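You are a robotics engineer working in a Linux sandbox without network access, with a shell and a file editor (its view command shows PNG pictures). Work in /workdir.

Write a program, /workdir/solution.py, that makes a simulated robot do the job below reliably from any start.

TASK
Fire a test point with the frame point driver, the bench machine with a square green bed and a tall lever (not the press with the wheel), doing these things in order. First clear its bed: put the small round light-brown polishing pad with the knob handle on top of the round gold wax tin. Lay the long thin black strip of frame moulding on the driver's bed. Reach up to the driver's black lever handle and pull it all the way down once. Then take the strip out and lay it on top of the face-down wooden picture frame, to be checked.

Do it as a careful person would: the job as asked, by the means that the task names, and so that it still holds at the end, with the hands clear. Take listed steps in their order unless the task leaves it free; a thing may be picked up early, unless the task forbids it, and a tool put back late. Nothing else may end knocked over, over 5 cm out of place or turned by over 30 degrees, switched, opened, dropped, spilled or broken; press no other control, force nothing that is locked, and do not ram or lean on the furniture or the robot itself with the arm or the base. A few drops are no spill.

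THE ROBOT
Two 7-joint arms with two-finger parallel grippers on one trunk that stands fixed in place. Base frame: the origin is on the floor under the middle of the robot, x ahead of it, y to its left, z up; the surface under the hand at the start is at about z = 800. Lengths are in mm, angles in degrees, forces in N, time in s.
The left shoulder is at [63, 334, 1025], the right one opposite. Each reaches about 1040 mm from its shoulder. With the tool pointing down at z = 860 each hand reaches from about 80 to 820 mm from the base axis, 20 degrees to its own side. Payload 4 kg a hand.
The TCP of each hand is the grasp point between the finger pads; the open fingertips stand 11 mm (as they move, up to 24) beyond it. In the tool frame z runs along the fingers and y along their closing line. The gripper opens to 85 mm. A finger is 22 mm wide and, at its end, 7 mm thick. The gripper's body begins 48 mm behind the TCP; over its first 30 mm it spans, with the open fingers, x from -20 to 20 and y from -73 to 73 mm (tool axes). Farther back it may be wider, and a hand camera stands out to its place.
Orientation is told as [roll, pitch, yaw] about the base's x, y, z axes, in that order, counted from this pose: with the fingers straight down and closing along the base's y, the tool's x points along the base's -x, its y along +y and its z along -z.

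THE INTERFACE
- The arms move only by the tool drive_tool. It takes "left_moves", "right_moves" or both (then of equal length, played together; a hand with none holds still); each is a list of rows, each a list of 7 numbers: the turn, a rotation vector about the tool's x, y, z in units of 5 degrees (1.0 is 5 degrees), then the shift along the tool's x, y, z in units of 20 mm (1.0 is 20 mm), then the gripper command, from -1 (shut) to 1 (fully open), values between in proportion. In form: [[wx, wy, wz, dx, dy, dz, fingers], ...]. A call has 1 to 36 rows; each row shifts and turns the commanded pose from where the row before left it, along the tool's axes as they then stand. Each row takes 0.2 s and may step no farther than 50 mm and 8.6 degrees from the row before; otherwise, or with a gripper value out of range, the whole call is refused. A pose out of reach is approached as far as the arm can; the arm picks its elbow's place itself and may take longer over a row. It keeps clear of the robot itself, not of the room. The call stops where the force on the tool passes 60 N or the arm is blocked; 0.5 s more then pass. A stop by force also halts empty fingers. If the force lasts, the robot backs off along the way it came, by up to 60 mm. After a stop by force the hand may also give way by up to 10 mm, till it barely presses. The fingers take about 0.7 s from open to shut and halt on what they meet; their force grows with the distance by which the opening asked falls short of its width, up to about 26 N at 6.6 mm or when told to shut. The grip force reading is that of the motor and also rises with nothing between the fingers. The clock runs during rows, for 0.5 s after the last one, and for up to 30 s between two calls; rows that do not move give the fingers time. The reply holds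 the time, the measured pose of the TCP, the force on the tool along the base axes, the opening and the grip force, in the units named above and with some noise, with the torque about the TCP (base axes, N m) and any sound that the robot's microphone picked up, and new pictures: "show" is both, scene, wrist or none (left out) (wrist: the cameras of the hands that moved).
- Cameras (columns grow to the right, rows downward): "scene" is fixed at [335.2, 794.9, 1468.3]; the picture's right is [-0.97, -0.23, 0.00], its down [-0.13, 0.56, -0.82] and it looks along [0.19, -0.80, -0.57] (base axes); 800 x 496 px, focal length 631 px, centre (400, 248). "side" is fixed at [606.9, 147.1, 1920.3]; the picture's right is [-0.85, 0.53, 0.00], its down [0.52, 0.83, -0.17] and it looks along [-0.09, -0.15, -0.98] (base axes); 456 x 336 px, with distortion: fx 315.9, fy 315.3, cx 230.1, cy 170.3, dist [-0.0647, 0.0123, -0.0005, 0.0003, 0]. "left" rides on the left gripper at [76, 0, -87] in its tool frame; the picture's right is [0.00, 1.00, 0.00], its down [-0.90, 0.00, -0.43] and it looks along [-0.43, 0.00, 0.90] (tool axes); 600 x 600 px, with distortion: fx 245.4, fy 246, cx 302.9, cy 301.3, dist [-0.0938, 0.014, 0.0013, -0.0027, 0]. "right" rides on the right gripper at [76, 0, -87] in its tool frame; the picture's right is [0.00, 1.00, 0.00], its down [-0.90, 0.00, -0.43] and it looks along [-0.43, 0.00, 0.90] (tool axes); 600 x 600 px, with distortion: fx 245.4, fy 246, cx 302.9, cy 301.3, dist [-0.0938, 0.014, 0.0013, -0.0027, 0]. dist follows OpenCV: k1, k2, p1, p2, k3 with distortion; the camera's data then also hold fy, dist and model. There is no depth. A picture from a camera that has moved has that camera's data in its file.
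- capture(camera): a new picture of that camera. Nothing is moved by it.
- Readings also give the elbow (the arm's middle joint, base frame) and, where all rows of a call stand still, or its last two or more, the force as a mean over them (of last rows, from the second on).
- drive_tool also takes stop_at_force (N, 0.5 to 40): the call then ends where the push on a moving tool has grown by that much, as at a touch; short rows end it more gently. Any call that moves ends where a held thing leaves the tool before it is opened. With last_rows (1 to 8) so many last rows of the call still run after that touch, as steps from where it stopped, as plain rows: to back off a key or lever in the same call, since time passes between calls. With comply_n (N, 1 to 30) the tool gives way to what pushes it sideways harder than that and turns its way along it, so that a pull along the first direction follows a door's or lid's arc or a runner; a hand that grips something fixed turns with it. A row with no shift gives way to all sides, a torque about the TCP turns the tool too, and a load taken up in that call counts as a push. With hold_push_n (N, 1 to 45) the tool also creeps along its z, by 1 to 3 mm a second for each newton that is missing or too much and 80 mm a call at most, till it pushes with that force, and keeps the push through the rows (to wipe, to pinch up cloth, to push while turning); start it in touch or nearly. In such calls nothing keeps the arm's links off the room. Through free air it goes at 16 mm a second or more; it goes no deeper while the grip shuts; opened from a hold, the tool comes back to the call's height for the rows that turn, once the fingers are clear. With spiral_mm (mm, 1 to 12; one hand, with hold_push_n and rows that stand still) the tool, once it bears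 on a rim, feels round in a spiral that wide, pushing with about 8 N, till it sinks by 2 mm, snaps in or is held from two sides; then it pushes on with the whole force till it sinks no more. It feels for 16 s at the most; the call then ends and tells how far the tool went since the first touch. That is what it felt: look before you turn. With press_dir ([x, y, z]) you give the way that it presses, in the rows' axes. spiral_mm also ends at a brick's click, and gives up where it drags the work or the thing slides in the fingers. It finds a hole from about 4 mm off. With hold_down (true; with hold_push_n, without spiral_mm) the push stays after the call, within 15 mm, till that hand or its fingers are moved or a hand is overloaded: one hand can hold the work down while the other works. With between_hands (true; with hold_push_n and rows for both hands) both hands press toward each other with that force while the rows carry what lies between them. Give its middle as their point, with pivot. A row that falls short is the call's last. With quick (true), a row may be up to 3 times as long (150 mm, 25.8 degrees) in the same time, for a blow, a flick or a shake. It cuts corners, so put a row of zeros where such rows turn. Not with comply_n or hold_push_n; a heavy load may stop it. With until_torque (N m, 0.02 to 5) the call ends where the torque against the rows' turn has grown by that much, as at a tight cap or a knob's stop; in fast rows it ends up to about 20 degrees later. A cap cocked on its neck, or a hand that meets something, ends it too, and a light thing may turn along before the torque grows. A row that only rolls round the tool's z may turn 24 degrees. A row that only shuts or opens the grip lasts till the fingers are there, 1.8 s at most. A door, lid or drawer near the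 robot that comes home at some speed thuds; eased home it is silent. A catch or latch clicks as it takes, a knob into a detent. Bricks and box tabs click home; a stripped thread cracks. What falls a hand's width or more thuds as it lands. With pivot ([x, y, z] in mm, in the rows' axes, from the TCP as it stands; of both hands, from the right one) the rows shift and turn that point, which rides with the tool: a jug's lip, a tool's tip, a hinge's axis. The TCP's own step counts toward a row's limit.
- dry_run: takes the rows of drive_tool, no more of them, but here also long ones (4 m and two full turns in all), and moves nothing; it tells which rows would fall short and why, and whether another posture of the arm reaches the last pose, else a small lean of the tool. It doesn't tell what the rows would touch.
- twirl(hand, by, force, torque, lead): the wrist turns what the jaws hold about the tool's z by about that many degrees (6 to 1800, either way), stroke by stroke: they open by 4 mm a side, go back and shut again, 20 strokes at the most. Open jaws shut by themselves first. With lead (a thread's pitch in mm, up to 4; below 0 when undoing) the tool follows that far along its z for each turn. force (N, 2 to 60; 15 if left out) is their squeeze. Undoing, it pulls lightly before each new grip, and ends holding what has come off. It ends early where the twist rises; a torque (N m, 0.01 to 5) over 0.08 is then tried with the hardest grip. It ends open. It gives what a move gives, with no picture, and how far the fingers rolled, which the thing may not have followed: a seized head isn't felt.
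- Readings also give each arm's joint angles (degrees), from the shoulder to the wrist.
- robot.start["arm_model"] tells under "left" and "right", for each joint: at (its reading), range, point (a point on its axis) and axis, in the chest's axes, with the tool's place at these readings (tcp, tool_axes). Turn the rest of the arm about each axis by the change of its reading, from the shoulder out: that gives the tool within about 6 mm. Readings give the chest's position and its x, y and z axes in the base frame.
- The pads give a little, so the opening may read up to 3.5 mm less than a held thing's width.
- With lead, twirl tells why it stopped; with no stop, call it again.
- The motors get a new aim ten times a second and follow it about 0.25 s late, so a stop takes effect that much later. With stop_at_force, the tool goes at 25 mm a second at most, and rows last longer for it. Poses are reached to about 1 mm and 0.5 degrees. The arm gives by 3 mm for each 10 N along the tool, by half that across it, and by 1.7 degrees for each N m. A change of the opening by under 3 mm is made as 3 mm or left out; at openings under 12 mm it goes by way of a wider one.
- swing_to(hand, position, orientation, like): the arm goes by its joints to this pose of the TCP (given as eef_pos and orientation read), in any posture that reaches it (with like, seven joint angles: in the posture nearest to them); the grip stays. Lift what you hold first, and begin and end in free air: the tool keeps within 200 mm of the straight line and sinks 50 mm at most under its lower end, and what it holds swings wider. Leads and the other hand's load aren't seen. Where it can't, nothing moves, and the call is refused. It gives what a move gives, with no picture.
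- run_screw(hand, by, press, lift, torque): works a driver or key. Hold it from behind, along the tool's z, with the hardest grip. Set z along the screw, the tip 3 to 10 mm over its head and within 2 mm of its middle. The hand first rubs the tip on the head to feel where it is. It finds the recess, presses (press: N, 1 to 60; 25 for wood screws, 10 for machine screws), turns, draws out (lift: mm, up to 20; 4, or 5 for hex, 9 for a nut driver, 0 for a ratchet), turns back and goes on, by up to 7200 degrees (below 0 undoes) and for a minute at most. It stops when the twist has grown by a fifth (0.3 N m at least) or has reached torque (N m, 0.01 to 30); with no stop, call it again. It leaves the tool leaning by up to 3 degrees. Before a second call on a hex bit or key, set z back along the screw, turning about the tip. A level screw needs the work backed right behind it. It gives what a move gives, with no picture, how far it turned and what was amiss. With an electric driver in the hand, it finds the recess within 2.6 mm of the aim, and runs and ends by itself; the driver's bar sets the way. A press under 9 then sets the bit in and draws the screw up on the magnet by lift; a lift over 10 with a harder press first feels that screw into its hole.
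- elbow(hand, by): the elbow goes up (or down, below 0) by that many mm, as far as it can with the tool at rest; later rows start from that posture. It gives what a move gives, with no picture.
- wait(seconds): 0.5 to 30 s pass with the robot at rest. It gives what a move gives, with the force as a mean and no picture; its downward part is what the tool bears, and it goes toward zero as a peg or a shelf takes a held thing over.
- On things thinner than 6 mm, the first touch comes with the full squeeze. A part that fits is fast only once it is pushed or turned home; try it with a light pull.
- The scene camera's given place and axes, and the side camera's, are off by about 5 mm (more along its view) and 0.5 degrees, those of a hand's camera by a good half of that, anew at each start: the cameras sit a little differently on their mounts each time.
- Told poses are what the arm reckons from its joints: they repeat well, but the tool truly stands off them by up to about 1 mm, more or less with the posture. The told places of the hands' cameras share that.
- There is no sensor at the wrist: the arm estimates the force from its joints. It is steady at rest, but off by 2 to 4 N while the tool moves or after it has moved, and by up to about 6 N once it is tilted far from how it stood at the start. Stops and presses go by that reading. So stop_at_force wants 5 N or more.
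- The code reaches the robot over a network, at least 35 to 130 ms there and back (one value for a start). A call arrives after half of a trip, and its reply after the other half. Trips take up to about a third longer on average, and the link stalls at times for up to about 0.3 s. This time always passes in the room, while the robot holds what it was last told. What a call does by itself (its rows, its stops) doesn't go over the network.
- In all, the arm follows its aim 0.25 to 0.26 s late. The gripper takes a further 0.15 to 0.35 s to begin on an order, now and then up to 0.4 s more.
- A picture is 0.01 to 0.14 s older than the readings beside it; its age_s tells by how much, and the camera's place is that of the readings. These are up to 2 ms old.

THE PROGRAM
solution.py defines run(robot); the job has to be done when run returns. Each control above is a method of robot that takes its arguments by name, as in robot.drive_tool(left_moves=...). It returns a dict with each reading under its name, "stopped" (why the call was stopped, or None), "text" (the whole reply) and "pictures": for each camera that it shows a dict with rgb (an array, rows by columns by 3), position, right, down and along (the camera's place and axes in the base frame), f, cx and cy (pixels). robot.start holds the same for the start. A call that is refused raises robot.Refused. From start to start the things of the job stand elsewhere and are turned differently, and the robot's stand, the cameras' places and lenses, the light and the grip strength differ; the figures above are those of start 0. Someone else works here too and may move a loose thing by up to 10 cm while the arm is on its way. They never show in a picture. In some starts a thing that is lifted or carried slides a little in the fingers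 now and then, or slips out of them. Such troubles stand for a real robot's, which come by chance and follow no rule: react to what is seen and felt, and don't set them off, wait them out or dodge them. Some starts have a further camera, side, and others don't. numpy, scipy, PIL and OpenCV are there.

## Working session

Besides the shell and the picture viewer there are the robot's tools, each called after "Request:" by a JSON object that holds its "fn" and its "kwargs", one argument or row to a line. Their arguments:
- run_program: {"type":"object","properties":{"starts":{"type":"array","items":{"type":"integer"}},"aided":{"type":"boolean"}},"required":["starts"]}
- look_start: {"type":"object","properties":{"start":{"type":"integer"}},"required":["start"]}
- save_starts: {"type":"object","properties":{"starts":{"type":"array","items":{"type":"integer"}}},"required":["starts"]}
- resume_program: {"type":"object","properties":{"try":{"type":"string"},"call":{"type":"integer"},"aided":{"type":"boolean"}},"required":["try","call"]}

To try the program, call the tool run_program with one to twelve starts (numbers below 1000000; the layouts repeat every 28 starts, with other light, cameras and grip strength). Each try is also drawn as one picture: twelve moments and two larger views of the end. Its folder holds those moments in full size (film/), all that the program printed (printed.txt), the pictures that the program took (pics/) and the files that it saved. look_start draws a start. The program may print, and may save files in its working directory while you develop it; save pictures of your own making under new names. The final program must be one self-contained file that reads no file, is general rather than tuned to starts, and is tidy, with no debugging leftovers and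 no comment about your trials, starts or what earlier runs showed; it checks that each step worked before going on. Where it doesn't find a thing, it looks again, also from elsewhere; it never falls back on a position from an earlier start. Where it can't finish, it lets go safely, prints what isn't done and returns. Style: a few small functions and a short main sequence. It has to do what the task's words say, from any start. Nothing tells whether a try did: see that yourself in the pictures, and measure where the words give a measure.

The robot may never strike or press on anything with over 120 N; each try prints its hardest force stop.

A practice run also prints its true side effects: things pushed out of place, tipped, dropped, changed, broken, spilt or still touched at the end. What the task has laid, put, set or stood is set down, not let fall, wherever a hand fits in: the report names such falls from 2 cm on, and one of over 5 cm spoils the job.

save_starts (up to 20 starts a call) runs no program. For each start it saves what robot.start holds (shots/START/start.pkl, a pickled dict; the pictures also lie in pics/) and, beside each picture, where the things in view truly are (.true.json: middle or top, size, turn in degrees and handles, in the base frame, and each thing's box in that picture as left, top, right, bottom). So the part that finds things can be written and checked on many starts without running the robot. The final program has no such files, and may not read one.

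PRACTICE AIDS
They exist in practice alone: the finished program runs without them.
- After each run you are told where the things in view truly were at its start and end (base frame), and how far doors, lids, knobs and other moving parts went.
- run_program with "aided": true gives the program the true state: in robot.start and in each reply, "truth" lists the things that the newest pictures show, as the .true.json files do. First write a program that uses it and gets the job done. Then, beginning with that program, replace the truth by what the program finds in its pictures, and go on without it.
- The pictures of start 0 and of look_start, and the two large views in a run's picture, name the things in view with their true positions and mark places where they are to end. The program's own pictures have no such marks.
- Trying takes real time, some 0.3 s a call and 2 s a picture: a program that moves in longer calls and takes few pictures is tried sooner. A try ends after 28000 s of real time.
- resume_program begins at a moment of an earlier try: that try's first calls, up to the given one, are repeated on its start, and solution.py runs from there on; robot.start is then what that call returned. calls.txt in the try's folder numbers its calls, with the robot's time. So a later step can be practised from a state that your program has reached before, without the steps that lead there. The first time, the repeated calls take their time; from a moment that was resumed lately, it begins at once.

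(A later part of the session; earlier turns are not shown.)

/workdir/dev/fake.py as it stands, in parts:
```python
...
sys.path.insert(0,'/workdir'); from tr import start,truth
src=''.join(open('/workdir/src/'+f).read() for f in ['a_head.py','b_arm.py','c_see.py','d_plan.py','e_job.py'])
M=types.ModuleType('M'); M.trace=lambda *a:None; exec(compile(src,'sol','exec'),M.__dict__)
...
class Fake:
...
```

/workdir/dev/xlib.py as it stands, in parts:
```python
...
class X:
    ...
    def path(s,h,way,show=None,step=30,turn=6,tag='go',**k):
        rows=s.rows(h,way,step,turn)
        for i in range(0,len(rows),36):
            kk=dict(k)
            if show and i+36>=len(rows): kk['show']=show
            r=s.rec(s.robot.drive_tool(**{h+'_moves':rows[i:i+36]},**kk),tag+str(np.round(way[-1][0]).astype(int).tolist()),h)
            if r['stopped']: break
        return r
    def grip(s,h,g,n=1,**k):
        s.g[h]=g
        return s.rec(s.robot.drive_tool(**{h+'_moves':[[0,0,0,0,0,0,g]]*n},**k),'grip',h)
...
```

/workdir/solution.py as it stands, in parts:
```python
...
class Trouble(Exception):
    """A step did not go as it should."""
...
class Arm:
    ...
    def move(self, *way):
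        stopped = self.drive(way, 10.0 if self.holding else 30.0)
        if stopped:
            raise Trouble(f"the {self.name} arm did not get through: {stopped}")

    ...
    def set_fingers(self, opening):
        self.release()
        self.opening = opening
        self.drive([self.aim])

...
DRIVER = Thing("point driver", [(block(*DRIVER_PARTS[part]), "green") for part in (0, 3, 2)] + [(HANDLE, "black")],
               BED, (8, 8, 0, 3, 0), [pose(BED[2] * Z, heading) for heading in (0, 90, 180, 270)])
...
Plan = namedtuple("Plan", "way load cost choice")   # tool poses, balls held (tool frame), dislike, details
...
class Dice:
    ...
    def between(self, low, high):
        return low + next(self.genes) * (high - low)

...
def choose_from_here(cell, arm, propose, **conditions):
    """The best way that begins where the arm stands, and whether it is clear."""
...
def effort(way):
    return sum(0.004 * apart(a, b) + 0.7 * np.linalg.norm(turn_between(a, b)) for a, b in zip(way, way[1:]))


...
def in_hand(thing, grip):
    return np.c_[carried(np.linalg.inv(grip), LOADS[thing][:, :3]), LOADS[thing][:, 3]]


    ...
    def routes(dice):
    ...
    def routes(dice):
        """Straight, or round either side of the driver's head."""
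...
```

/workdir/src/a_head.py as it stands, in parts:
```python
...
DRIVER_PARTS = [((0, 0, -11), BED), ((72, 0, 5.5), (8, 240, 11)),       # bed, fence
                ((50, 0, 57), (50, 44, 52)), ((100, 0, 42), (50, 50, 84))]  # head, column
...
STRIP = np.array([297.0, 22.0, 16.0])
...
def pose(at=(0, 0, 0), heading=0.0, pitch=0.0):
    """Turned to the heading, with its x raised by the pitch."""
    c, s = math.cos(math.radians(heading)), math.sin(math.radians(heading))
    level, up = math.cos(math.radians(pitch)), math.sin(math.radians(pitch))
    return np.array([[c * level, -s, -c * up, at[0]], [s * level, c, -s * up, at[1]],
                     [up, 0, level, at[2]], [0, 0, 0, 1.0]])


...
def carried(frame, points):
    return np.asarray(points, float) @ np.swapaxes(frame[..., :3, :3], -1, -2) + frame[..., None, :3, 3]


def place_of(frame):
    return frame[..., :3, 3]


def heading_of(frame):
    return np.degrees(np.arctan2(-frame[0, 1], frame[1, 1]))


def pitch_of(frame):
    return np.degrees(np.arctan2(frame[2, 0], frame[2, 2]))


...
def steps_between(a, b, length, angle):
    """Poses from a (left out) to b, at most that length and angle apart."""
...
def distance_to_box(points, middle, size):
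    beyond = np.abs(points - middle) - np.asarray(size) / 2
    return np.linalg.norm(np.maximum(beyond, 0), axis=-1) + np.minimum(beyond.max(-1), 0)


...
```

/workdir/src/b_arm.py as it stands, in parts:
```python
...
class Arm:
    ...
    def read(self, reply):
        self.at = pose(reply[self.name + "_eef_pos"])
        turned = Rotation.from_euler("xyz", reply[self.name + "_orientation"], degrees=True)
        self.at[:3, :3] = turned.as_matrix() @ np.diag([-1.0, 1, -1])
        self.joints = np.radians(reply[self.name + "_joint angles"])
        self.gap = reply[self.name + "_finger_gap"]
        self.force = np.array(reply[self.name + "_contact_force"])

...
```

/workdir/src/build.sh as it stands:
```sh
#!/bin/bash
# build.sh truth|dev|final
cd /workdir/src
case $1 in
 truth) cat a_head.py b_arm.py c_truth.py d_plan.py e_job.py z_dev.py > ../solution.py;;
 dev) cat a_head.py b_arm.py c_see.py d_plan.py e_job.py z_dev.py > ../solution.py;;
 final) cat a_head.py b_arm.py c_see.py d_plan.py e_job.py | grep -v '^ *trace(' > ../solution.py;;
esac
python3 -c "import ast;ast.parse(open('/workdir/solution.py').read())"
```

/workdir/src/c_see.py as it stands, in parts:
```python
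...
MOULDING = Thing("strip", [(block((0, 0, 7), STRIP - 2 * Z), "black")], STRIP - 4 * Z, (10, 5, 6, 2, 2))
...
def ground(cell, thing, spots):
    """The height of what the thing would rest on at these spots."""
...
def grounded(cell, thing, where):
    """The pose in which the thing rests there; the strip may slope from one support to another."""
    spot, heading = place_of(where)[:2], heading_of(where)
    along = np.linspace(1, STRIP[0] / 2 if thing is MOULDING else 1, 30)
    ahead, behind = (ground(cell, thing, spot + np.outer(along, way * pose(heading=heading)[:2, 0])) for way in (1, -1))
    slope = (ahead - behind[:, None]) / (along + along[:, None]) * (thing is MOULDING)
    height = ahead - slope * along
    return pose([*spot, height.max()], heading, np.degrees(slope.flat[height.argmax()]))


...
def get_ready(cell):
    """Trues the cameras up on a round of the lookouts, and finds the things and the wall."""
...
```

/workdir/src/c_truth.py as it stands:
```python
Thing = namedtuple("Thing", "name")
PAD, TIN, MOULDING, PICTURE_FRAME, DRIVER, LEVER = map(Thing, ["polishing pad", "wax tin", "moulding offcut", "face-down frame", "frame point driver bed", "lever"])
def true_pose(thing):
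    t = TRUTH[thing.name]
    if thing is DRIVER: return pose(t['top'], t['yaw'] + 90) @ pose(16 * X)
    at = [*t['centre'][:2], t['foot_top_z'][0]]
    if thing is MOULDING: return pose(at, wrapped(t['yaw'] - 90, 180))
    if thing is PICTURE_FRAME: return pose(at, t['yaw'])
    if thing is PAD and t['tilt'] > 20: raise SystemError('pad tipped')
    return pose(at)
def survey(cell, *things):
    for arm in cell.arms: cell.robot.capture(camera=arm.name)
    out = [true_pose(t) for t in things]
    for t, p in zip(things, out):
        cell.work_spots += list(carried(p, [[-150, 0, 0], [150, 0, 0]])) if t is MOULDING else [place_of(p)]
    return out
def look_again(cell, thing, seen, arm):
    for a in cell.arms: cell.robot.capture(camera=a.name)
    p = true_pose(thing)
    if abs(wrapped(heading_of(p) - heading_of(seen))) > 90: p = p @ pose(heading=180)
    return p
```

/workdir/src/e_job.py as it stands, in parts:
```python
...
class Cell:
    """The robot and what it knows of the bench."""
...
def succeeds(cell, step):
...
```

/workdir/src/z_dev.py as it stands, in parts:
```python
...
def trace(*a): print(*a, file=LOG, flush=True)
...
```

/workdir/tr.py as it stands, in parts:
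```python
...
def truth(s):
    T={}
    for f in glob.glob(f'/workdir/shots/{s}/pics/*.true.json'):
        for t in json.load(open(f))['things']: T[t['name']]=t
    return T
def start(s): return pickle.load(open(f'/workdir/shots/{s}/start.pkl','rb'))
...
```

```bash
cd /workdir; python3 - <<'E'
p='/workdir/src/'
def sub(f,a,b):
    s=open(p+f).read(); assert s.count(a)==1,(f,a,s.count(a)); open(p+f,'w').write(s.replace(a,b))
sub('c_see.py','''    along = np.linspace(1, STRIP[0] / 2 if thing is MOULDING else 1, 30)
    ahead, behind = (ground(cell, thing, spot + np.outer(along, way * pose(heading=heading)[:2, 0])) for way in (1, -1))
    slope = (ahead - behind[:, None]) / (along + along[:, None]) * (thing is MOULDING)
''','''    if thing is not MOULDING:
        return pose([*spot, ground(cell, thing, spot)], heading)
    along = np.linspace(1, STRIP[0] / 2, 30)
    reach = np.outer(along, pose(heading=heading)[:2, 0])
    ahead, behind = ground(cell, thing, spot + reach), ground(cell, thing, spot - reach)
    slope = (ahead - behind[:, None]) / (along + along[:, None])
''')
E
cat dev/batch.py; nproc
cat > dev/routes.py <<'E'
import sys,numpy as np
sys.path.insert(0,'/workdir/dev')
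from fake import *
import fake
true_from=M.choose_from_here
def spy(cell,arm,propose,**k):
    way,ok=true_from(cell,arm,propose,**k)
    if arm.holding is M.MOULDING:
        inv=np.linalg.inv(arm.grip); best=1e9
        for a,b in zip(way[1:4],way[2:5]):
            for T in M.steps_between(a,b,10,3):
                own=M.carried(np.linalg.inv(cell.places[M.DRIVER])@T@inv,[[x,0,0] for x in np.linspace(-148,148,30)])*[1,1,0]
                best=min(best,M.distance_to_box(own,*M.DRIVER_PARTS[1]).min()-11)
        print(' [short %.0f fence %.0f%s]'%(abs(arm.grip[0,3]),best,'' if ok else ' BAD'),end='')
    return way,ok
M.choose_from_here=spy
if __name__=='__main__':
  seen=set()
  ns=[]
  for n in range(28):
    b=tuple(truth(n)['frame point driver bed']['top'][:2])
    if b not in seen: seen.add(b); ns.append(n)
  for n in ns[int(sys.argv[1])::2]:
    f=Fake(n); cell=M.Cell(f); cell.random=np.random.default_rng(int(sys.argv[2])); M.get_ready(cell)
    print('start',n,M.place_of(f.d)[:2],end='')
    for step in (M.load_strip,M.unload_strip):
        try: step(cell)
        except M.Trouble as e: print(' TROUBLE',e,end='')
    print(flush=True)
E
export OMP_NUM_THREADS=1; (python3 dev/routes.py 0 1 > /tmp/a.txt 2>&1 & python3 dev/routes.py 1 1 > /tmp/b.txt 2>&1; wait); cat /tmp/a.txt /tmp/b.txt
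```

```text
import sys,time,numpy as np,fake
from fake import M,Fake
stands={}
for n in range(28): stands.setdefault(tuple(fake.truth(n)['frame point driver bed']['top'][:2]),n)
part,rep=int(sys.argv[1]),int(sys.argv[2])
for j,(xy,n) in enumerate(sorted(stands.items())):
    if j%2!=part: continue
    rng=np.random.default_rng(100*rep+n); f=Fake(n); mv=lambda r:np.r_[(lambda a:[np.cos(a),np.sin(a)])(rng.uniform(0,6.3)),0]*r
    if rep:
        while True:
            p=M.shifted(f.P[M.PAD],mv(rng.uniform(50,100))); o=p[:3,3]-f.d[:3,3]
            if -115<o[0]<-5 and abs(o[1])<100 or -5<o[0]<40 and 55<abs(o[1])<100: break
        f.P[M.PAD]=p; d=mv(rng.uniform(50,100)); d[1]=min(d[1],20); f.P[M.MOULDING]=M.shifted(f.P[M.MOULDING],d)
        if rep>1:
            d=mv(rng.uniform(50,100)); d[0]=np.clip(d[0],-100,60); f.P[M.TIN]=M.shifted(f.P[M.TIN],d)
            d=mv(rng.uniform(30,80)); d[1]=np.clip(d[1],-35,35); d[0]=max(d[0],-10); f.P[M.PICTURE_FRAME]=M.shifted(f.P[M.PICTURE_FRAME],d)
    init=M.Cell.__init__
    def seeded(s,r,init=init): init(s,r); s.random=rng
    M.Cell.__init__=seeded; t=time.time()
    print(n,[int(v) for v in xy],end=''); M.run(f); M.Cell.__init__=init; sys.stdout.flush()
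2
start 0 [ 535. -120.] | l 2/12 l28 [short 86 fence 15] | l 0/10 l36 [short 80 fence 78]
start 3 [ 485. -220.] | l 2/10 l29 [short 76 fence 16] | l 1/10 l36 [short 71 fence 77]
start 5 [ 585. -270.] | r 3/11 l29 [short 82 fence 6] | l 0/10 l33 [short 83 fence 77]
start 8 [ 435. -220.] | l 2/12 l23 [short 90 fence 25] | l 0/9 l41 [short 64 fence 77]
start 16 [ 485. -120.] | l 2/11 l28 [short 81 fence 28] | l 0/10 l40 [short 68 fence 77]
start 26 [ 485. -270.] | r 1/11 l33 [short 77 fence 25] | l 1/11 l29 [short 86 fence 78]
start 1 [ 535. -170.] | l 2/11 l28 [short 80 fence 25] | l 0/9 l43 [short 63 fence 77]
start 4 [ 535. -270.] | r 2/11 l26 [short 85 fence 21] | l 0/9 l39 [short 70 fence 77]
start 6 [ 485. -170.] | l 1/11 l28 [short 84 fence 19] | l 1/9 l38 [short 64 fence 77]
start 15 [ 585. -320.] | r 1/13 l25 [short 92 fence 30] | l 2/10 l31 [short 79 fence 77]
start 17 [ 535. -220.] | l 1/12 l28 [short 89 fence 14] | l 1/9 l40 [short 68 fence 77]
start 27 [ 485. -320.] | r 1/10 l35 [short 74 fence 32] | l 0/9 l44 [short 61 fence 77]
```

```bash
cd /workdir; cat > dev/slips.py <<'E'
import sys,numpy as np
sys.path.insert(0,'/workdir/dev')
from fake import *
part,seed=int(sys.argv[1]),int(sys.argv[2])
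stands={}
for n in range(28): stands.setdefault(tuple(truth(n)['frame point driver bed']['top'][:2]),n)
true_from=M.choose_from_here; seen=[]
def spy(cell,arm,propose,**k):
    way,ok=true_from(cell,arm,propose,**k)
    if arm.holding is M.MOULDING:
        seen[:]=[T@np.linalg.inv(arm.grip) for a,b in zip(way[1:4],way[2:5]) for T in M.steps_between(a,b,10,3)]
    return way,ok
M.choose_from_here=spy
for n in list(stands.values())[part::2]:
    rng=np.random.default_rng(seed*100+n)
    f=Fake(n); cell=M.Cell(f); cell.random=rng; M.get_ready(cell)
    for step in (M.load_strip,M.unload_strip):
        print(n,step.__name__[:4],end='')
        step(cell); way=list(seen); end=f.P[M.MOULDING]
        for k in range(3 if step is M.load_strip else 1):
            T=way[rng.integers(len(way))]
            T=M.grounded(cell,M.MOULDING,M.pose(T[:3,3]+rng.normal(0,6,3),M.heading_of(T)+rng.normal(0,4)))
            f.P[M.MOULDING]=T
            print('  @',(T[:3,3]-f.d[:3,3]).round(),round(M.heading_of(T)),round(M.pitch_of(T)),end='')
            try: step(cell)
            except M.Trouble as e:
                print(' TROUBLE',e,end=''); M.succeeds(cell,M.make_safe)
        f.P[M.MOULDING]=end
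        print(flush=True)
E
export OMP_NUM_THREADS=1; (timeout 560 python3 dev/slips.py 0 1 > /tmp/a.txt 2>&1 & timeout 560 python3 dev/slips.py 1 1 > /tmp/b.txt 2>&1; wait); cat /tmp/a.txt /tmp/b.txt | tr -s ' '
```

```text
0 load | l 1/11 l28 @ [-36. 223. -3.] -92 1 | l 0/8 l44 @ [-29. 283. -6.] -82 0 | l 1/8 l38 @ [ 7. 303. -10.] -75 -4 | l 1/8 l37
0 unlo | l 0/9 l39 @ [-50. 143. -1.] -100 2 | l 0/5 l24
3 load | l 2/11 l26 @ [ 98. 399. -22.] -11 0 | l 2/10 l29 @ [-66. 260. -3.] -79 1 | l 1/8 l38 @ [ 32. 321. -11.] -47 -4 | l 2/10 l25
3 unlo | l 0/9 l40 @ [-42. 95. 0.] -90 0 | l 0/5 l22
5 load | l 6/12 l26 @ [ 96. 383. -22.] -26 0 | l 2/10 l27 @ [121. 417. -22.] -6 0 | l 1/12 l28 @ [ 70. 344. -22.] -43 0 | l 2/10 l29
5 unlo | l 1/9 l35 @ [-46. 76. 0.] -97 0 | l 0/5 l22
8 load | l 3/12 l24 @ [ 41. 307. -22.] -62 0 | l 5/8 l39 @ [ 40. 320. -22.] -50 0 | l 2/15 l22 @ [-26. 52. 0.] -89 0 | l 1/7 l42
8 unlo | l 0/9 l39 @ [-87. 244. -6.] -126 0 | l 0/4 l22
16 load | l 2/11 l27 @ [-42. 199. -2.] -88 1 | l 0/8 l44 @ [ 99. 398. -22.] -10 0 | l 1/12 l25 @ [ 45. 334. -22.] -40 0 | l 1/16 l22
16 unlo | l 0/9 l39 @ [-80. 77. 0.] -111 0 | l 0/5 l22
26 load | l 3/9 l36 @ [-21. 65. 0.] -90 0 | l 0/7 l42 @ [-24. 166. -1.] -86 2 | l 1/7 l42 @ [ -3. 277. -7.] -71 -6 | l 0/9 l32
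26 unlo | l 0/9 l39 @ [-38. 85. 0.] -104 0 | l 0/5 l22
1 load | l 1/11 l28 @ [ -5. 299. -7.] -73 -6 | l 1/8 l33 @ [ 5. 286. -10.] -75 -5 | l 1/8 l35 @ [ 66. 345. -22.] -41 0 | l 3/9 l31
1 unlo | l 0/9 l41 @ [-47. 73. 0.] -96 0 | l 0/5 l22
4 load | l 1/12 l28 @ [-27. 117. 0.] -94 0 | l 0/7 l42 @ [ 21. 285. -12.] -71 -4 | l 0/9 l38 @ [-16. 173. -2.] -83 2 | l 0/8 l43
4 unlo | l 0/9 l42 @ [-32. 60. 0.] -98 0 | l 0/6 l22
6 load | l 2/11 l28 @ [ 79. 352. -22.] -29 0 | l 2/9 l30 @ [-30. 27. 0.] -95 0 | l 0/7 l42 @ [ 50. 329. -22.] -52 0 | l 1/12 l24
6 unlo | l 0/9 l41 @ [-30. 51. 0.] -98 0 | l 0/6 l22
15 load | r 3/9 l34 @ [ 49. 314. -22.] -50 0 | r 7/9 l42 @ [-53. 185. -2.] -90 2 | l 1/7 l39 @ [ 58. 336. -22.] -32 0 | r 8/8 l31
15 unlo | l 1/10 l35 @ [-108. 50. 0.] -113 0 | l 0/6 l30
17 load | l 2/10 l29 @ [-24. 47. 0.] -88 0 | l 1/7 l42 @ [ 11. 299. -10.] -66 -5 | l 0/9 l35 @ [-24. 23. 0.] -86 0 | l 1/7 l42
17 unlo | l 0/9 l41 @ [-60. 132. -1.] -90 2 | l 0/5 l24
27 load | r 1/9 l37 @ [ 2. 297. -8.] -65 -5 | l 1/8 l34 @ [ 82. 368. -22.] -28 0 | l 1/10 l29 @ [-31. 153. -1.] -103 2 | l 0/8 l45
27 unlo | l 0/9 l38 @ [-41. 108. 0.] -101 0 | l 0/5 l22
```

```bash
cd /workdir; cat > src/x_put.py <<'E'

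true_carry = carry
def carry(cell, arm, routes, known):
    global carry
    if arm.holding is not MOULDING:
        return true_carry(cell, arm, routes, known)
    carry = true_carry
    rng = np.random.default_rng(int(abs(cell.robot.start['left_eef_pos'][0] * 977 + cell.robot.start['right_eef_pos'][1] * 131)))
    def propose(dice):
        route = routes(dice) if dice.between(0, 1) < 0.9 else known
        way = [arm.aim] + [stop @ arm.grip for stop in route(arm.aim @ np.linalg.inv(arm.grip))]
        return Plan(way, in_hand(arm.holding, arm.grip), effort(way), None)
    way, clear = choose_from_here(cell, arm, propose, held=(3, 4, 5))
    fine = [T for a, b in zip(way[1:4], way[2:5]) for T in steps_between(a, b, 10, 3)]
    want = rng.uniform(150, 320)
    ys = np.array([place_of(T @ np.linalg.inv(arm.grip))[1] - place_of(cell.places[DRIVER])[1] for T in fine])
    k = int(np.argmin(np.abs(ys - want)))
    arm.move(*way[:2], *fine[:k + 1])
    if rng.random() < 0.5:
        arm.set_fingers(40)
    trace('PUT', want, place_of(cell.places[MOULDING]), heading_of(cell.places[MOULDING]), pitch_of(cell.places[MOULDING]))
    raise Trouble(f'broken off on purpose at {want:.0f}, holding {bool(arm.holding)}')
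E
src/build.sh dev; cat src/x_put.py >> solution.py; python3 -c "import ast;ast.parse(open('/workdir/solution.py').read())"
```

```text
(no output)
```

Request:
{"fn": "run_program", "kwargs": {
  "starts": [101,102,103,104,105,106,107,108],
  "aided": true
}}

```text
start 101: the program ran to its end; ended at 344 s after 129 calls; force stops 0; side effects: none; picture: runs/035_start101/film.png
truly, at the start (base frame, mm): polishing pad middle [460.0, -250.0, 847.0], turned 90.0 degrees; wax tin middle [830.0, -200.0, 808.0], turned 90.0 degrees; moulding offcut middle [648.0, 211.0, 808.0], turned 90.0 degrees; frame point driver bed top [519.0, -220.0, 822.0], turned -90.0 degrees; frame point driver lever middle [575.0, -220.0, 1050.0], turned to -0.0 degrees (shut 0.0, open 62.0); face-down frame middle [450.0, 50.0, 808.0], turned -88.0 degrees; warped book middle [470.0, 330.0, 815.0], turned -90.0 degrees; bag sealer arm middle [524.0, 588.0, 959.0], turned to -0.0 degrees (shut 0.0, open 28.0); bag sealer power switch middle [450.0, 542.0, 870.0], turned to -7.0 degrees (shut -7.0, open 7.0); bag sealer middle [530.0, 630.0, 847.0], turned -90.0 degrees; warped book middle [690.0, 330.0, 815.0], turned -86.0 degrees
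truly, at the end (base frame, mm): polishing pad middle [833.0, -199.0, 838.0], turned 118.0 degrees; wax tin middle [830.0, -200.0, 808.0], turned 90.0 degrees; moulding offcut middle [448.0, 51.0, 824.0], turned -37.0 degrees; frame point driver bed top [519.0, -220.0, 822.0], turned -90.0 degrees; frame point driver lever middle [575.0, -220.0, 1050.0], turned to -0.0 degrees (shut 0.0, open 62.0); face-down frame middle [450.0, 50.0, 808.0], turned -88.0 degrees
truly, parts that move: frame point driver lever turns from 0 (shut) to 62 (open) degrees: -0 at the start, -0 to 62 on the way, -0 at the end; bag sealer arm turns from 0 (shut) to 28 (open) degrees: -0 at the start, -0 to -0 on the way, -0 at the end; bag sealer power switch turns from -7 (shut) to 7 (open) degrees: -7 at the start, -7 to -7 on the way, -7 at the end; frame point driver ram slides from 0 (shut) to 30 (open) mm: -0 at the start, -0 to 14.3 on the way, -0 at the end; book press wheel turns from 0 (shut) to 1800 (open) degrees: 0 at the start, 0 to 0 on the way, 0 at the end; book press platen slides from 0 (shut) to 60 (open) mm: -0 at the start, -0 to -0 on the way, -0 at the end
load strip: broken off on purpose at 201, holding False
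Done: the point is fired, the pad is on the tin and the strip lies on the frame.

start 102: the program ran to its end; ended at 333 s after 129 calls; force stops 0; side effects: none; picture: runs/035_start102/film.png
truly, at the start (base frame, mm): polishing pad middle [360.0, -250.0, 847.0], turned 90.0 degrees; wax tin middle [730.0, -200.0, 808.0], turned 90.0 degrees; moulding offcut middle [548.0, 211.0, 808.0], turned 90.0 degrees; frame point driver bed top [419.0, -220.0, 822.0], turned -90.0 degrees; frame point driver lever middle [475.0, -220.0, 1050.0], turned to -0.0 degrees (shut 0.0, open 62.0); face-down frame middle [350.0, 50.0, 808.0], turned -88.0 degrees; bag sealer arm middle [424.0, 588.0, 959.0], turned to -0.0 degrees (shut 0.0, open 28.0); warped book middle [370.0, 330.0, 815.0], turned -90.0 degrees; bag sealer power switch middle [350.0, 542.0, 870.0], turned to -7.0 degrees (shut -7.0, open 7.0); warped book middle [590.0, 330.0, 815.0], turned -86.0 degrees; bag sealer middle [430.0, 630.0, 847.0], turned -90.0 degrees; frame point driver ram middle [482.0, -220.0, 863.0], slid to -0.0 (shut 0.0, open 30.0)
truly, at the end (base frame, mm): polishing pad middle [735.0, -201.0, 838.0], turned 112.0 degrees; wax tin middle [730.0, -200.0, 808.0], turned 90.0 degrees; moulding offcut middle [349.0, 51.0, 824.0], turned -40.0 degrees; frame point driver bed top [419.0, -220.0, 822.0], turned -90.0 degrees; frame point driver lever middle [475.0, -220.0, 1050.0], turned to -0.0 degrees (shut 0.0, open 62.0); face-down frame middle [350.0, 50.0, 808.0], turned -88.0 degrees; book press wheel middle [410.0, -607.0, 1024.0], turned to 0.0 degrees (shut 0.0, open 1800.0); frame point driver ram middle [482.0, -220.0, 863.0], slid to -0.0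 (shut 0.0, open 30.0)
truly, parts that move: frame point driver lever turns from 0 (shut) to 62 (open) degrees: -0 at the start, -0 to 62 on the way, -0 at the end; bag sealer arm turns from 0 (shut) to 28 (open) degrees: -0 at the start, -0 to -0 on the way, -0 at the end; bag sealer power switch turns from -7 (shut) to 7 (open) degrees: -7 at the start, -7 to -7 on the way, -7 at the end; frame point driver ram slides from 0 (shut) to 30 (open) mm: -0 at the start, -0 to 14.3 on the way, -0 at the end; book press wheel turns from 0 (shut) to 1800 (open) degrees: 0 at the start, 0 to 0 on the way, 0 at the end; book press platen slides from 0 (shut) to 60 (open) mm: -0 at the start, -0 to -0 on the way, -0 at the end
load strip: broken off on purpose at 266, holding True
Done: the point is fired, the pad is on the tin and the strip lies on the frame.

start 103: the program ran to its end; ended at 423 s after 161 calls; force stops 0; side effects: none; picture: runs/035_start103/film.png
truly, at the start (base frame, mm): polishing pad middle [410.0, -200.0, 847.0], turned 90.0 degrees; wax tin middle [780.0, -150.0, 808.0], turned 90.0 degrees; moulding offcut middle [598.0, 261.0, 808.0], turned 90.0 degrees; frame point driver bed top [469.0, -170.0, 822.0], turned -90.0 degrees; frame point driver lever middle [525.0, -170.0, 1050.0], turned to -0.0 degrees (shut 0.0, open 62.0); face-down frame middle [400.0, 100.0, 808.0], turned -88.0 degrees
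truly, at the end (base frame, mm): polishing pad middle [783.0, -144.0, 838.0], turned 144.0 degrees; wax tin middle [780.0, -150.0, 808.0], turned 90.0 degrees; moulding offcut middle [398.0, 100.0, 824.0], turned -33.0 degrees; frame point driver bed top [469.0, -170.0, 822.0], turned -90.0 degrees; frame point driver lever middle [525.0, -170.0, 1050.0], turned to -0.0 degrees (shut 0.0, open 62.0); face-down frame middle [400.0, 100.0, 808.0], turned -88.0 degrees; book press wheel middle [460.0, -557.0, 1024.0], turned to 0.0 degrees (shut 0.0, open 1800.0)
truly, parts that move: frame point driver lever turns from 0 (shut) to 62 (open) degrees: -0 at the start, -0 to 62 on the way, -0 at the end; frame point driver ram slides from 0 (shut) to 30 (open) mm: -0 at the start, -0 to 14.3 on the way, -0 at the end; book press wheel turns from 0 (shut) to 1800 (open) degrees: 0 at the start, 0 to 0 on the way, 0 at the end; book press platen slides from 0 (shut) to 60 (open) mm: -0 at the start, -0 to -0 on the way, -0 at the end; bag sealer power switch turns from -7 (shut) to 7 (open) degrees: -7 at the start, -7 to -7 on the way, -7 at the end; bag sealer arm turns from 0 (shut) to 28 (open) degrees: -0 at the start, -0 to -0 on the way, -0 at the end
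load strip: the fingers missed the strip
load strip: broken off on purpose at 164, holding False
load strip: the strip slipped out of the fingers
Done: the point is fired, the pad is on the tin and the strip lies on the frame.

start 104: the program ran to its end; ended at 332 s after 129 calls; force stops 0; side effects: none; picture: runs/035_start104/film.png
truly, at the start (base frame, mm): polishing pad middle [410.0, -250.0, 847.0], turned 90.0 degrees; wax tin middle [780.0, -200.0, 808.0], turned 90.0 degrees; moulding offcut middle [598.0, 211.0, 808.0], turned 90.0 degrees; frame point driver bed top [469.0, -220.0, 822.0], turned -90.0 degrees; frame point driver lever middle [525.0, -220.0, 1050.0], turned to -0.0 degrees (shut 0.0, open 62.0); face-down frame middle [400.0, 50.0, 808.0], turned -88.0 degrees; bag sealer arm middle [474.0, 588.0, 959.0], turned to -0.0 degrees (shut 0.0, open 28.0); warped book middle [420.0, 330.0, 815.0], turned -90.0 degrees; warped book middle [640.0, 330.0, 815.0], turned -86.0 degrees; bag sealer power switch middle [400.0, 542.0, 870.0], turned to -7.0 degrees (shut -7.0, open 7.0); bag sealer middle [480.0, 630.0, 847.0], turned -90.0 degrees; unmounted print middle [805.0, 330.0, 800.0], turned -87.0 degrees
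truly, at the end (base frame, mm): polishing pad middle [782.0, -200.0, 838.0], turned 131.0 degrees; wax tin middle [780.0, -200.0, 808.0], turned 90.0 degrees; moulding offcut middle [399.0, 51.0, 824.0], turned -37.0 degrees; frame point driver bed top [469.0, -220.0, 822.0], turned -90.0 degrees; frame point driver lever middle [525.0, -220.0, 1050.0], turned to -0.0 degrees (shut 0.0, open 62.0); face-down frame middle [400.0, 50.0, 808.0], turned -88.0 degrees
truly, parts that move: frame point driver lever turns from 0 (shut) to 62 (open) degrees: -0 at the start, -0 to 62 on the way, -0 at the end; bag sealer arm turns from 0 (shut) to 28 (open) degrees: -0 at the start, -0 to -0 on the way, -0 at the end; bag sealer power switch turns from -7 (shut) to 7 (open) degrees: -7 at the start, -7 to -7 on the way, -7 at the end; frame point driver ram slides from 0 (shut) to 30 (open) mm: -0 at the start, -0 to 14.3 on the way, -0 at the end; book press wheel turns from 0 (shut) to 1800 (open) degrees: 0 at the start, 0 to 0 on the way, 0 at the end; book press platen slides from 0 (shut) to 60 (open) mm: -0 at the start, -0 to -0 on the way, -0 at the end
load strip: the strip slipped out of the fingers
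Done: the point is fired, the pad is on the tin and the strip lies on the frame.

start 105: the program ran to its end; ended at 338 s after 129 calls; force stops 0; side effects: none; picture: runs/035_start105/film.png
truly, at the start (base frame, mm): polishing pad middle [410.0, -250.0, 847.0], turned 90.0 degrees; wax tin middle [780.0, -200.0, 808.0], turned 90.0 degrees; moulding offcut middle [598.0, 211.0, 808.0], turned 90.0 degrees; frame point driver bed top [469.0, -220.0, 822.0], turned -90.0 degrees; frame point driver lever middle [525.0, -220.0, 1050.0], turned to -0.0 degrees (shut 0.0, open 62.0); face-down frame middle [400.0, 50.0, 808.0], turned -88.0 degrees
truly, at the end (base frame, mm): polishing pad middle [783.0, -201.0, 838.0], turned 130.0 degrees; wax tin middle [780.0, -200.0, 808.0], turned 90.0 degrees; moulding offcut middle [398.0, 50.0, 824.0], turned -34.0 degrees; frame point driver bed top [469.0, -220.0, 822.0], turned -90.0 degrees; frame point driver lever middle [525.0, -220.0, 1050.0], turned to -0.0 degrees (shut 0.0, open 62.0); face-down frame middle [400.0, 50.0, 808.0], turned -88.0 degrees
truly, parts that move: frame point driver lever turns from 0 (shut) to 62 (open) degrees: -0 at the start, -0 to 62 on the way, -0 at the end; bag sealer arm turns from 0 (shut) to 28 (open) degrees: -0 at the start, -0 to -0 on the way, -0 at the end; frame point driver ram slides from 0 (shut) to 30 (open) mm: -0 at the start, -0 to 14.3 on the way, -0 at the end; book press wheel turns from 0 (shut) to 1800 (open) degrees: 0 at the start, 0 to 0 on the way, 0 at the end; book press platen slides from 0 (shut) to 60 (open) mm: -0 at the start, -0 to -0 on the way, -0 at the end; bag sealer power switch turns from -7 (shut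) to 7 (open) degrees: -7 at the start, -7 to -7 on the way, -7 at the end
load strip: broken off on purpose at 271, holding True
Done: the point is fired, the pad is on the tin and the strip lies on the frame.

start 106: the program ran to its end; ended at 332 s after 129 calls; force stops 0; side effects: none; picture: runs/035_start106/film.png
truly, at the start (base frame, mm): polishing pad middle [410.0, -250.0, 847.0], turned 90.0 degrees; wax tin middle [780.0, -200.0, 808.0], turned 90.0 degrees; moulding offcut middle [598.0, 211.0, 808.0], turned 90.0 degrees; frame point driver bed top [469.0, -220.0, 822.0], turned -90.0 degrees; frame point driver lever middle [525.0, -220.0, 1050.0], turned to -0.0 degrees (shut 0.0, open 62.0); face-down frame middle [400.0, 50.0, 808.0], turned -88.0 degrees; bag sealer arm middle [474.0, 588.0, 959.0], turned to -0.0 degrees (shut 0.0, open 28.0); warped book middle [420.0, 330.0, 815.0], turned -90.0 degrees; warped book middle [640.0, 330.0, 815.0], turned -86.0 degrees; bag sealer power switch middle [400.0, 542.0, 870.0], turned to -7.0 degrees (shut -7.0, open 7.0); bag sealer middle [480.0, 630.0, 847.0], turned -90.0 degrees; unmounted print middle [805.0, 330.0, 800.0], turned -87.0 degrees
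truly, at the end (base frame, mm): polishing pad middle [778.0, -201.0, 838.0], turned 116.0 degrees; wax tin middle [780.0, -200.0, 808.0], turned 90.0 degrees; moulding offcut middle [400.0, 48.0, 824.0], turned -40.0 degrees; frame point driver bed top [469.0, -220.0, 822.0], turned -90.0 degrees; frame point driver lever middle [525.0, -220.0, 1050.0], turned to -0.0 degrees (shut 0.0, open 62.0); face-down frame middle [400.0, 50.0, 808.0], turned -88.0 degrees
truly, parts that move: frame point driver lever turns from 0 (shut) to 62 (open) degrees: -0 at the start, -0 to 62 on the way, -0 at the end; bag sealer arm turns from 0 (shut) to 28 (open) degrees: -0 at the start, -0 to -0 on the way, -0 at the end; bag sealer power switch turns from -7 (shut) to 7 (open) degrees: -7 at the start, -7 to -7 on the way, -7 at the end; frame point driver ram slides from 0 (shut) to 30 (open) mm: -0 at the start, -0 to 14.3 on the way, -0 at the end; book press wheel turns from 0 (shut) to 1800 (open) degrees: 0 at the start, 0 to 0 on the way, 0 at the end; book press platen slides from 0 (shut) to 60 (open) mm: -0 at the start, -0 to -0 on the way, -0 at the end
load strip: the strip slipped out of the fingers
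Done: the point is fired, the pad is on the tin and the strip lies on the frame.

start 107: the program ran to its end; ended at 376 s after 130 calls; force stops 0; side effects: none; picture: runs/035_start107/film.png
truly, at the start (base frame, mm): polishing pad middle [510.0, -300.0, 847.0], turned 90.0 degrees; wax tin middle [880.0, -250.0, 808.0], turned 90.0 degrees; moulding offcut middle [698.0, 161.0, 808.0], turned 90.0 degrees; frame point driver bed top [569.0, -270.0, 822.0], turned -90.0 degrees; frame point driver lever middle [625.0, -270.0, 1050.0], turned to -0.0 degrees (shut 0.0, open 62.0); face-down frame middle [500.0, 0.0, 808.0], turned -88.0 degrees
truly, at the end (base frame, mm): polishing pad middle [878.0, -247.0, 838.0], turned 98.0 degrees; wax tin middle [880.0, -250.0, 808.0], turned 90.0 degrees; moulding offcut middle [500.0, 2.0, 824.0], turned -38.0 degrees; frame point driver bed top [569.0, -270.0, 822.0], turned -90.0 degrees; frame point driver lever middle [625.0, -270.0, 1050.0], turned to -0.0 degrees (shut 0.0, open 62.0); face-down frame middle [500.0, 0.0, 808.0], turned -88.0 degrees
truly, parts that move: frame point driver lever turns from 0 (shut) to 62 (open) degrees: -0 at the start, -0 to 62 on the way, -0 at the end; bag sealer arm turns from 0 (shut) to 28 (open) degrees: -0 at the start, -0 to -0 on the way, -0 at the end; bag sealer power switch turns from -7 (shut) to 7 (open) degrees: -7 at the start, -7 to -7 on the way, -7 at the end; frame point driver ram slides from 0 (shut) to 30 (open) mm: -0 at the start, -0 to 14.3 on the way, -0 at the end; book press wheel turns from 0 (shut) to 1800 (open) degrees: 0 at the start, 0 to 0 on the way, 0 at the end; book press platen slides from 0 (shut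) to 60 (open) mm: -0 at the start, -0 to -0 on the way, -0 at the end
load strip: broken off on purpose at 285, holding True
Done: the point is fired, the pad is on the tin and the strip lies on the frame.

start 108: the program ran to its end; ended at 404 s after 145 calls; force stops 0; side effects: none; picture: runs/035_start108/film.png
truly, at the start (base frame, mm): polishing pad middle [410.0, -250.0, 847.0], turned 90.0 degrees; wax tin middle [780.0, -200.0, 808.0], turned 90.0 degrees; moulding offcut middle [598.0, 211.0, 808.0], turned 90.0 degrees; frame point driver bed top [469.0, -220.0, 822.0], turned -90.0 degrees; frame point driver lever middle [525.0, -220.0, 1050.0], turned to -0.0 degrees (shut 0.0, open 62.0); face-down frame middle [400.0, 50.0, 808.0], turned -88.0 degrees; warped book middle [420.0, 330.0, 815.0], turned -90.0 degrees; bag sealer arm middle [474.0, 588.0, 959.0], turned to -0.0 degrees (shut 0.0, open 28.0); bag sealer power switch middle [400.0, 542.0, 870.0], turned to -7.0 degrees (shut -7.0, open 7.0); warped book middle [640.0, 330.0, 815.0], turned -86.0 degrees; bag sealer middle [480.0, 630.0, 847.0], turned -90.0 degrees
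truly, at the end (base frame, mm): polishing pad middle [780.0, -195.0, 838.0], turned 81.0 degrees; wax tin middle [780.0, -200.0, 808.0], turned 90.0 degrees; moulding offcut middle [401.0, 52.0, 824.0], turned -36.0 degrees; frame point driver bed top [469.0, -220.0, 822.0], turned -90.0 degrees; frame point driver lever middle [525.0, -220.0, 1050.0], turned to -0.0 degrees (shut 0.0, open 62.0); face-down frame middle [400.0, 50.0, 808.0], turned -88.0 degrees
truly, parts that move: frame point driver lever turns from 0 (shut) to 62 (open) degrees: -0 at the start, -0 to 62 on the way, -0 at the end; bag sealer arm turns from 0 (shut) to 28 (open) degrees: -0 at the start, -0 to -0 on the way, -0 at the end; bag sealer power switch turns from -7 (shut) to 7 (open) degrees: -7 at the start, -7 to -7 on the way, -7 at the end; frame point driver ram slides from 0 (shut) to 30 (open) mm: -0 at the start, -0 to 14.3 on the way, -0 at the end; book press wheel turns from 0 (shut) to 1800 (open) degrees: 0 at the start, 0 to 0 on the way, 0 at the end; book press platen slides from 0 (shut) to 60 (open) mm: -0 at the start, -0 to -0 on the way, -0 at the end
clear bed: the polishing pad slipped out of the fingers
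load strip: broken off on purpose at 249, holding True
Done: the point is fired, the pad is on the tin and the strip lies on the frame.
```

```bash
cd /workdir; for s in 103 104 106; do echo == $s; grep -n -E 'load_strip|find strip|again strip|slide|PUT' runs/035_start$s/log.txt | grep -v -E 'unload|shot|withdraw|swing' | sed -E "s/ q \[[^]]*\]//; s/load_strip>//" | cut -c1-190 | head -$([ $s = 103 ] && echo 44 || echo 16); done
```

```text
== 103
24:find strip 0.54 [599.3 259.8 799. ] -0.0 -0.2
58:find strip 0.55 [600.8 260.3 800.4] 0.7 -0.8
60:127.4 take_strip>reach_for>set_fingers left [437.3, 242.0, 1219.7] [0.2, 28.1, -179.2] F [-0.4, 1.3, 1.3] gap 30.4  
61:130.6 take_strip>reach_for>move left [504.1, 259.9, 879.5] [0.2, 28.0, -179.2] F [-0.5, 0.0, 0.8] gap 30.8  
63:again strip 0.76 [598.8 260.1 800. ] -0.2 0.0
64:132.4 take_strip>reach_for>move left [502.4, 261.7, 880.0] [-0.2, 28.0, 179.9] F [-1.1, 0.7, 1.6] gap 30.8  
65:135.3 take_strip>lower>feel left [517.1, 261.6, 841.6] [-0.2, 27.9, 179.8] F [-1.1, 0.2, 0.8] gap 30.4 stopped in row 10 (left hand): the force on the tool changed by as much as  
66:136.1 take_strip>move left [516.1, 261.6, 843.0] [-0.2, 27.9, 179.9] F [-0.5, 0.6, -0.8] gap 30.8  
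67:137.6 take_strip>close_on>set_fingers left [516.3, 261.6, 843.2] [-0.2, 28.0, 179.9] F [-0.6, 0.5, -0.9] gap 0.0  
68:138.6 take_strip>move left [499.9, 260.3, 879.8] [-0.2, 28.5, 179.5] F [-1.8, 0.4, 0.7] gap 0.0  
70:again strip 0.74 [566.6 274.5 800. ] -0.4 0.0
78:find strip 0.58 [573.2 275.4 800.9] 0.1 -1.1
80:162.7 take_strip>reach_for>set_fingers left [445.9, 178.9, 1219.9] [0.0, 26.5, -179.8] F [-0.7, -0.3, -0.4] gap 31.2  
81:166.0 take_strip>reach_for>move left [474.2, 274.4, 880.6] [0.1, 26.1, -179.7] F [0.2, -1.5, 0.1] gap 31.2  
83:again strip 0.77 [570.2 275.4 800. ] -0.5 0.0
84:167.8 take_strip>reach_for>move left [471.7, 275.8, 880.6] [0.1, 26.0, 179.8] F [-0.8, -0.7, 0.2] gap 31.2  
85:170.4 take_strip>lower>feel left [487.5, 275.2, 835.1] [0.1, 26.0, 179.7] F [-0.7, 0.2, 0.5] gap 31.2  
86:172.6 take_strip>lower>feel left [487.7, 275.8, 825.7] [0.1, 26.2, 179.9] F [-0.5, -0.2, 0.0] gap 31.2 stopped in row 8 (left hand): the force on the tool changed by as much as w 
87:173.5 take_strip>move left [487.5, 275.6, 827.2] [0.1, 26.2, 179.3] F [-1.5, 0.1, -0.3] gap 31.2  
88:175.0 take_strip>close_on>set_fingers left [487.5, 275.6, 827.2] [0.1, 26.2, 179.3] F [-1.4, 0.1, -0.2] gap 22.0  
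89:184.3 carry>move left [441.4, 161.1, 872.5] [-0.1, 26.4, 92.1] F [0.1, 1.6, -1.5] gap 22.0  
90:186.9 carry>move left [448.0, 79.0, 872.6] [-0.2, 26.3, 89.2] F [-1.6, 1.0, -0.8] gap 22.0  
91:188.2 carry>set_fingers left [447.4, 79.1, 872.6] [-0.2, 26.3, 89.2] F [-1.7, 0.7, -0.1] gap 40.0  
92:PUT 164.43403658692586 [447.06578929  -3.06858853 820.56277591] -90.71138547257681 1.7604565840148905
99:find strip 0.69 [445.2  -1.6 819.3] -92.0 1.5
101:215.0 take_strip>reach_for>set_fingers left [464.5, 56.6, 1219.8] [0.2, 44.1, 88.2] F [-1.6, 1.0, 0.5] gap 30.8  
102:217.9 take_strip>reach_for>move left [447.7, 83.5, 891.1] [-0.2, 44.2, 87.8] F [-1.9, 0.8, 1.2] gap 31.2  
104:again strip 0.79 [446.8  -2.1 820.4] -92.2 1.7
105:219.6 take_strip>reach_for>move left [450.0, 82.6, 891.3] [-0.3, 44.1, 87.8] F [-1.6, 1.7, 1.5] gap 31.2  
106:222.3 take_strip>lower>feel left [449.0, 58.9, 852.2] [-0.2, 44.1, 87.8] F [-0.2, 1.0, 0.0] gap 31.2  
107:224.8 take_strip>lower>feel left [449.3, 59.6, 840.4] [-0.2, 44.1, 87.8] F [-1.4, 1.7, 1.2] gap 31.2 stopped in row 9 (left hand): the force on the tool changed by as much as w 
108:225.6 take_strip>move left [449.2, 59.2, 841.6] [-0.3, 44.1, 87.8] F [-1.6, 0.0, -0.4] gap 31.2  
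109:226.9 take_strip>close_on>set_fingers left [449.3, 59.3, 841.6] [-0.2, 44.1, 87.3] F [-1.0, 0.3, 0.3] gap 22.0  
110:229.1 carry>move left [449.3, 59.5, 845.5] [-0.3, 44.0, 87.3] F [-1.4, 0.3, -1.8] gap 22.0  
111:230.7 carry>feel left [449.4, 58.6, 869.7] [0.3, 42.8, 87.8] F [-1.0, 1.1, -1.6] gap 0.0 stopped in row 3 (left hand): the held thing left the tool; the commanded p 
119:find strip 0.69 [4.449e+02 4.000e-01 8.189e+02] -92.3 2.4
121:261.3 take_strip>reach_for>set_fingers left [436.3, -0.6, 1219.9] [0.0, 44.3, 87.5] F [0.6, -1.1, -0.5] gap 31.2  
122:264.3 take_strip>reach_for>move left [447.6, 85.5, 891.4] [0.0, 44.4, 87.5] F [0.2, 2.1, 0.6] gap 31.2  
124:again strip 0.79 [446.5  -1.5 820.4] -92.2 1.7
125:266.0 take_strip>reach_for>move left [449.7, 83.1, 892.2] [0.0, 44.3, 87.5] F [-0.1, 1.7, 0.2] gap 31.2  
126:268.7 take_strip>lower>feel left [448.5, 59.0, 852.3] [0.0, 44.3, 87.5] F [-1.3, 1.6, 0.2] gap 31.2  
127:271.2 take_strip>lower>feel left [449.1, 59.6, 840.4] [0.0, 44.3, 87.6] F [0.0, 0.0, 0.7] gap 31.2 stopped in row 9 (left hand): the force on the tool changed by as much as w 
128:272.1 take_strip>move left [448.9, 59.5, 841.3] [0.0, 44.3, 87.6] F [0.2, 0.0, 0.6] gap 31.2  
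129:273.6 take_strip>close_on>set_fingers left [448.9, 59.6, 841.4] [0.0, 44.3, 87.5] F [0.3, 0.0, 0.7] gap 22.0  
== 104
24:find strip 0.62 [599.6 211.1 798.5] 0.1 -0.2
58:find strip 0.64 [601.2 210.4 798.2] 0.3 -1.1
60:127.8 take_strip>reach_for>set_fingers left [536.9, 308.0, 1220.0] [0.0, 30.4, -179.7] F [-0.2, -0.2, 1.2] gap 30.7  
61:130.8 take_strip>reach_for>move left [501.5, 209.9, 878.9] [-0.1, 30.2, -179.7] F [-0.3, -0.2, 1.5] gap 30.7  
63:again strip 0.8 [598.7 209.7 800. ] -0.2 0.0
64:132.4 take_strip>reach_for>move left [499.8, 210.4, 879.5] [0.0, 30.2, 179.7] F [0.0, 1.2, 0.1] gap 30.7  
65:134.9 take_strip>lower>feel left [517.7, 210.2, 835.2] [0.0, 30.2, 179.8] F [-1.3, 0.4, 0.9] gap 30.7  
66:137.1 take_strip>lower>feel left [517.1, 209.9, 826.0] [0.0, 30.1, 179.8] F [-0.9, -1.1, 0.8] gap 30.7 stopped in row 8 (left hand): the force on the tool changed by as much as w 
67:137.9 take_strip>move left [516.9, 209.9, 826.7] [0.0, 30.2, 179.8] F [0.0, -1.1, 0.0] gap 30.7  
68:139.0 take_strip>close_on>set_fingers left [517.0, 209.9, 826.9] [-0.1, 30.2, 179.8] F [-0.4, -1.1, 0.8] gap 22.1  
69:142.1 carry>move left [517.0, 209.7, 872.7] [0.0, 30.2, 179.8] F [-0.4, -0.1, -2.4] gap 0.0 stopped in row 7 (left hand): the held thing left the tool; the commanded p 
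77:find strip 0.62 [600.4 209.4 797.1] 0.5 -1.2
79:165.7 take_strip>reach_for>set_fingers left [353.3, 333.0, 1219.6] [0.2, 27.7, -179.4] F [0.3, -1.1, 0.8] gap 30.7  
80:169.0 take_strip>reach_for>move left [502.9, 210.9, 880.1] [-0.5, 27.5, -179.7] F [-0.7, -1.3, -0.9] gap 30.7  
82:again strip 0.8 [597.4 209.1 800. ] 0.1 0.0
83:170.6 take_strip>reach_for>move left [500.6, 212.2, 880.5] [-0.5, 27.5, 179.9] F [0.7, 0.0, -0.6] gap 30.7  
== 106
24:find strip 0.62 [603.6 210.9 792.3] 0.4 -1.1
58:find strip 0.65 [601.8 211.  793.9] 0.1 -0.4
60:127.8 take_strip>reach_for>set_fingers left [503.4, 137.9, 1220.0] [0.0, 29.4, -179.9] F [-3.4, -1.8, 2.2] gap 30.7  
61:130.8 take_strip>reach_for>move left [509.3, 211.9, 879.6] [-0.2, 29.9, -179.8] F [-0.9, -2.9, 1.6] gap 30.7  
63:again strip 0.81 [597.9 212.6 800. ] 0.3 0.0
64:132.3 take_strip>reach_for>move left [505.9, 212.8, 879.7] [-0.1, 29.8, -179.8] F [-1.0, -2.8, 1.0] gap 30.7  
65:134.8 take_strip>lower>feel left [522.6, 212.8, 834.7] [-0.2, 29.8, -179.8] F [-0.8, -2.7, 2.3] gap 30.7  
66:137.0 take_strip>lower>feel left [522.5, 212.7, 826.1] [-0.2, 29.8, -179.9] F [-0.6, -2.8, 2.3] gap 30.7 stopped in row 8 (left hand): the force on the tool changed by as much as w 
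67:137.8 take_strip>move left [522.7, 212.7, 826.8] [-0.2, 29.8, -179.9] F [-0.3, -2.4, 2.4] gap 30.7  
68:138.9 take_strip>close_on>set_fingers left [522.8, 212.7, 826.9] [-0.2, 29.8, -179.9] F [-0.2, -2.4, 2.7] gap 22.0  
69:141.7 carry>move left [522.4, 213.2, 871.4] [-0.1, 29.8, -179.8] F [0.8, -1.4, 2.1] gap 0.0 stopped in row 6 (left hand): the held thing left the tool; the commanded p 
77:find strip 0.66 [601.1 212.7 791.7] 0.2 -0.3
79:166.0 take_strip>reach_for>set_fingers left [492.2, 336.8, 1219.9] [-0.2, 28.1, 179.9] F [-2.2, -0.2, 1.7] gap 31.3  
80:169.3 take_strip>reach_for>move left [502.4, 211.5, 880.4] [0.2, 28.0, -179.7] F [-0.6, -0.6, 1.8] gap 31.3  
82:again strip 0.81 [595.9 213.9 800. ] 0.3 0.0
83:170.9 take_strip>reach_for>move left [497.2, 212.1, 881.2] [0.3, 28.1, -179.7] F [-0.3, -0.9, 1.4] gap 31.3  
```

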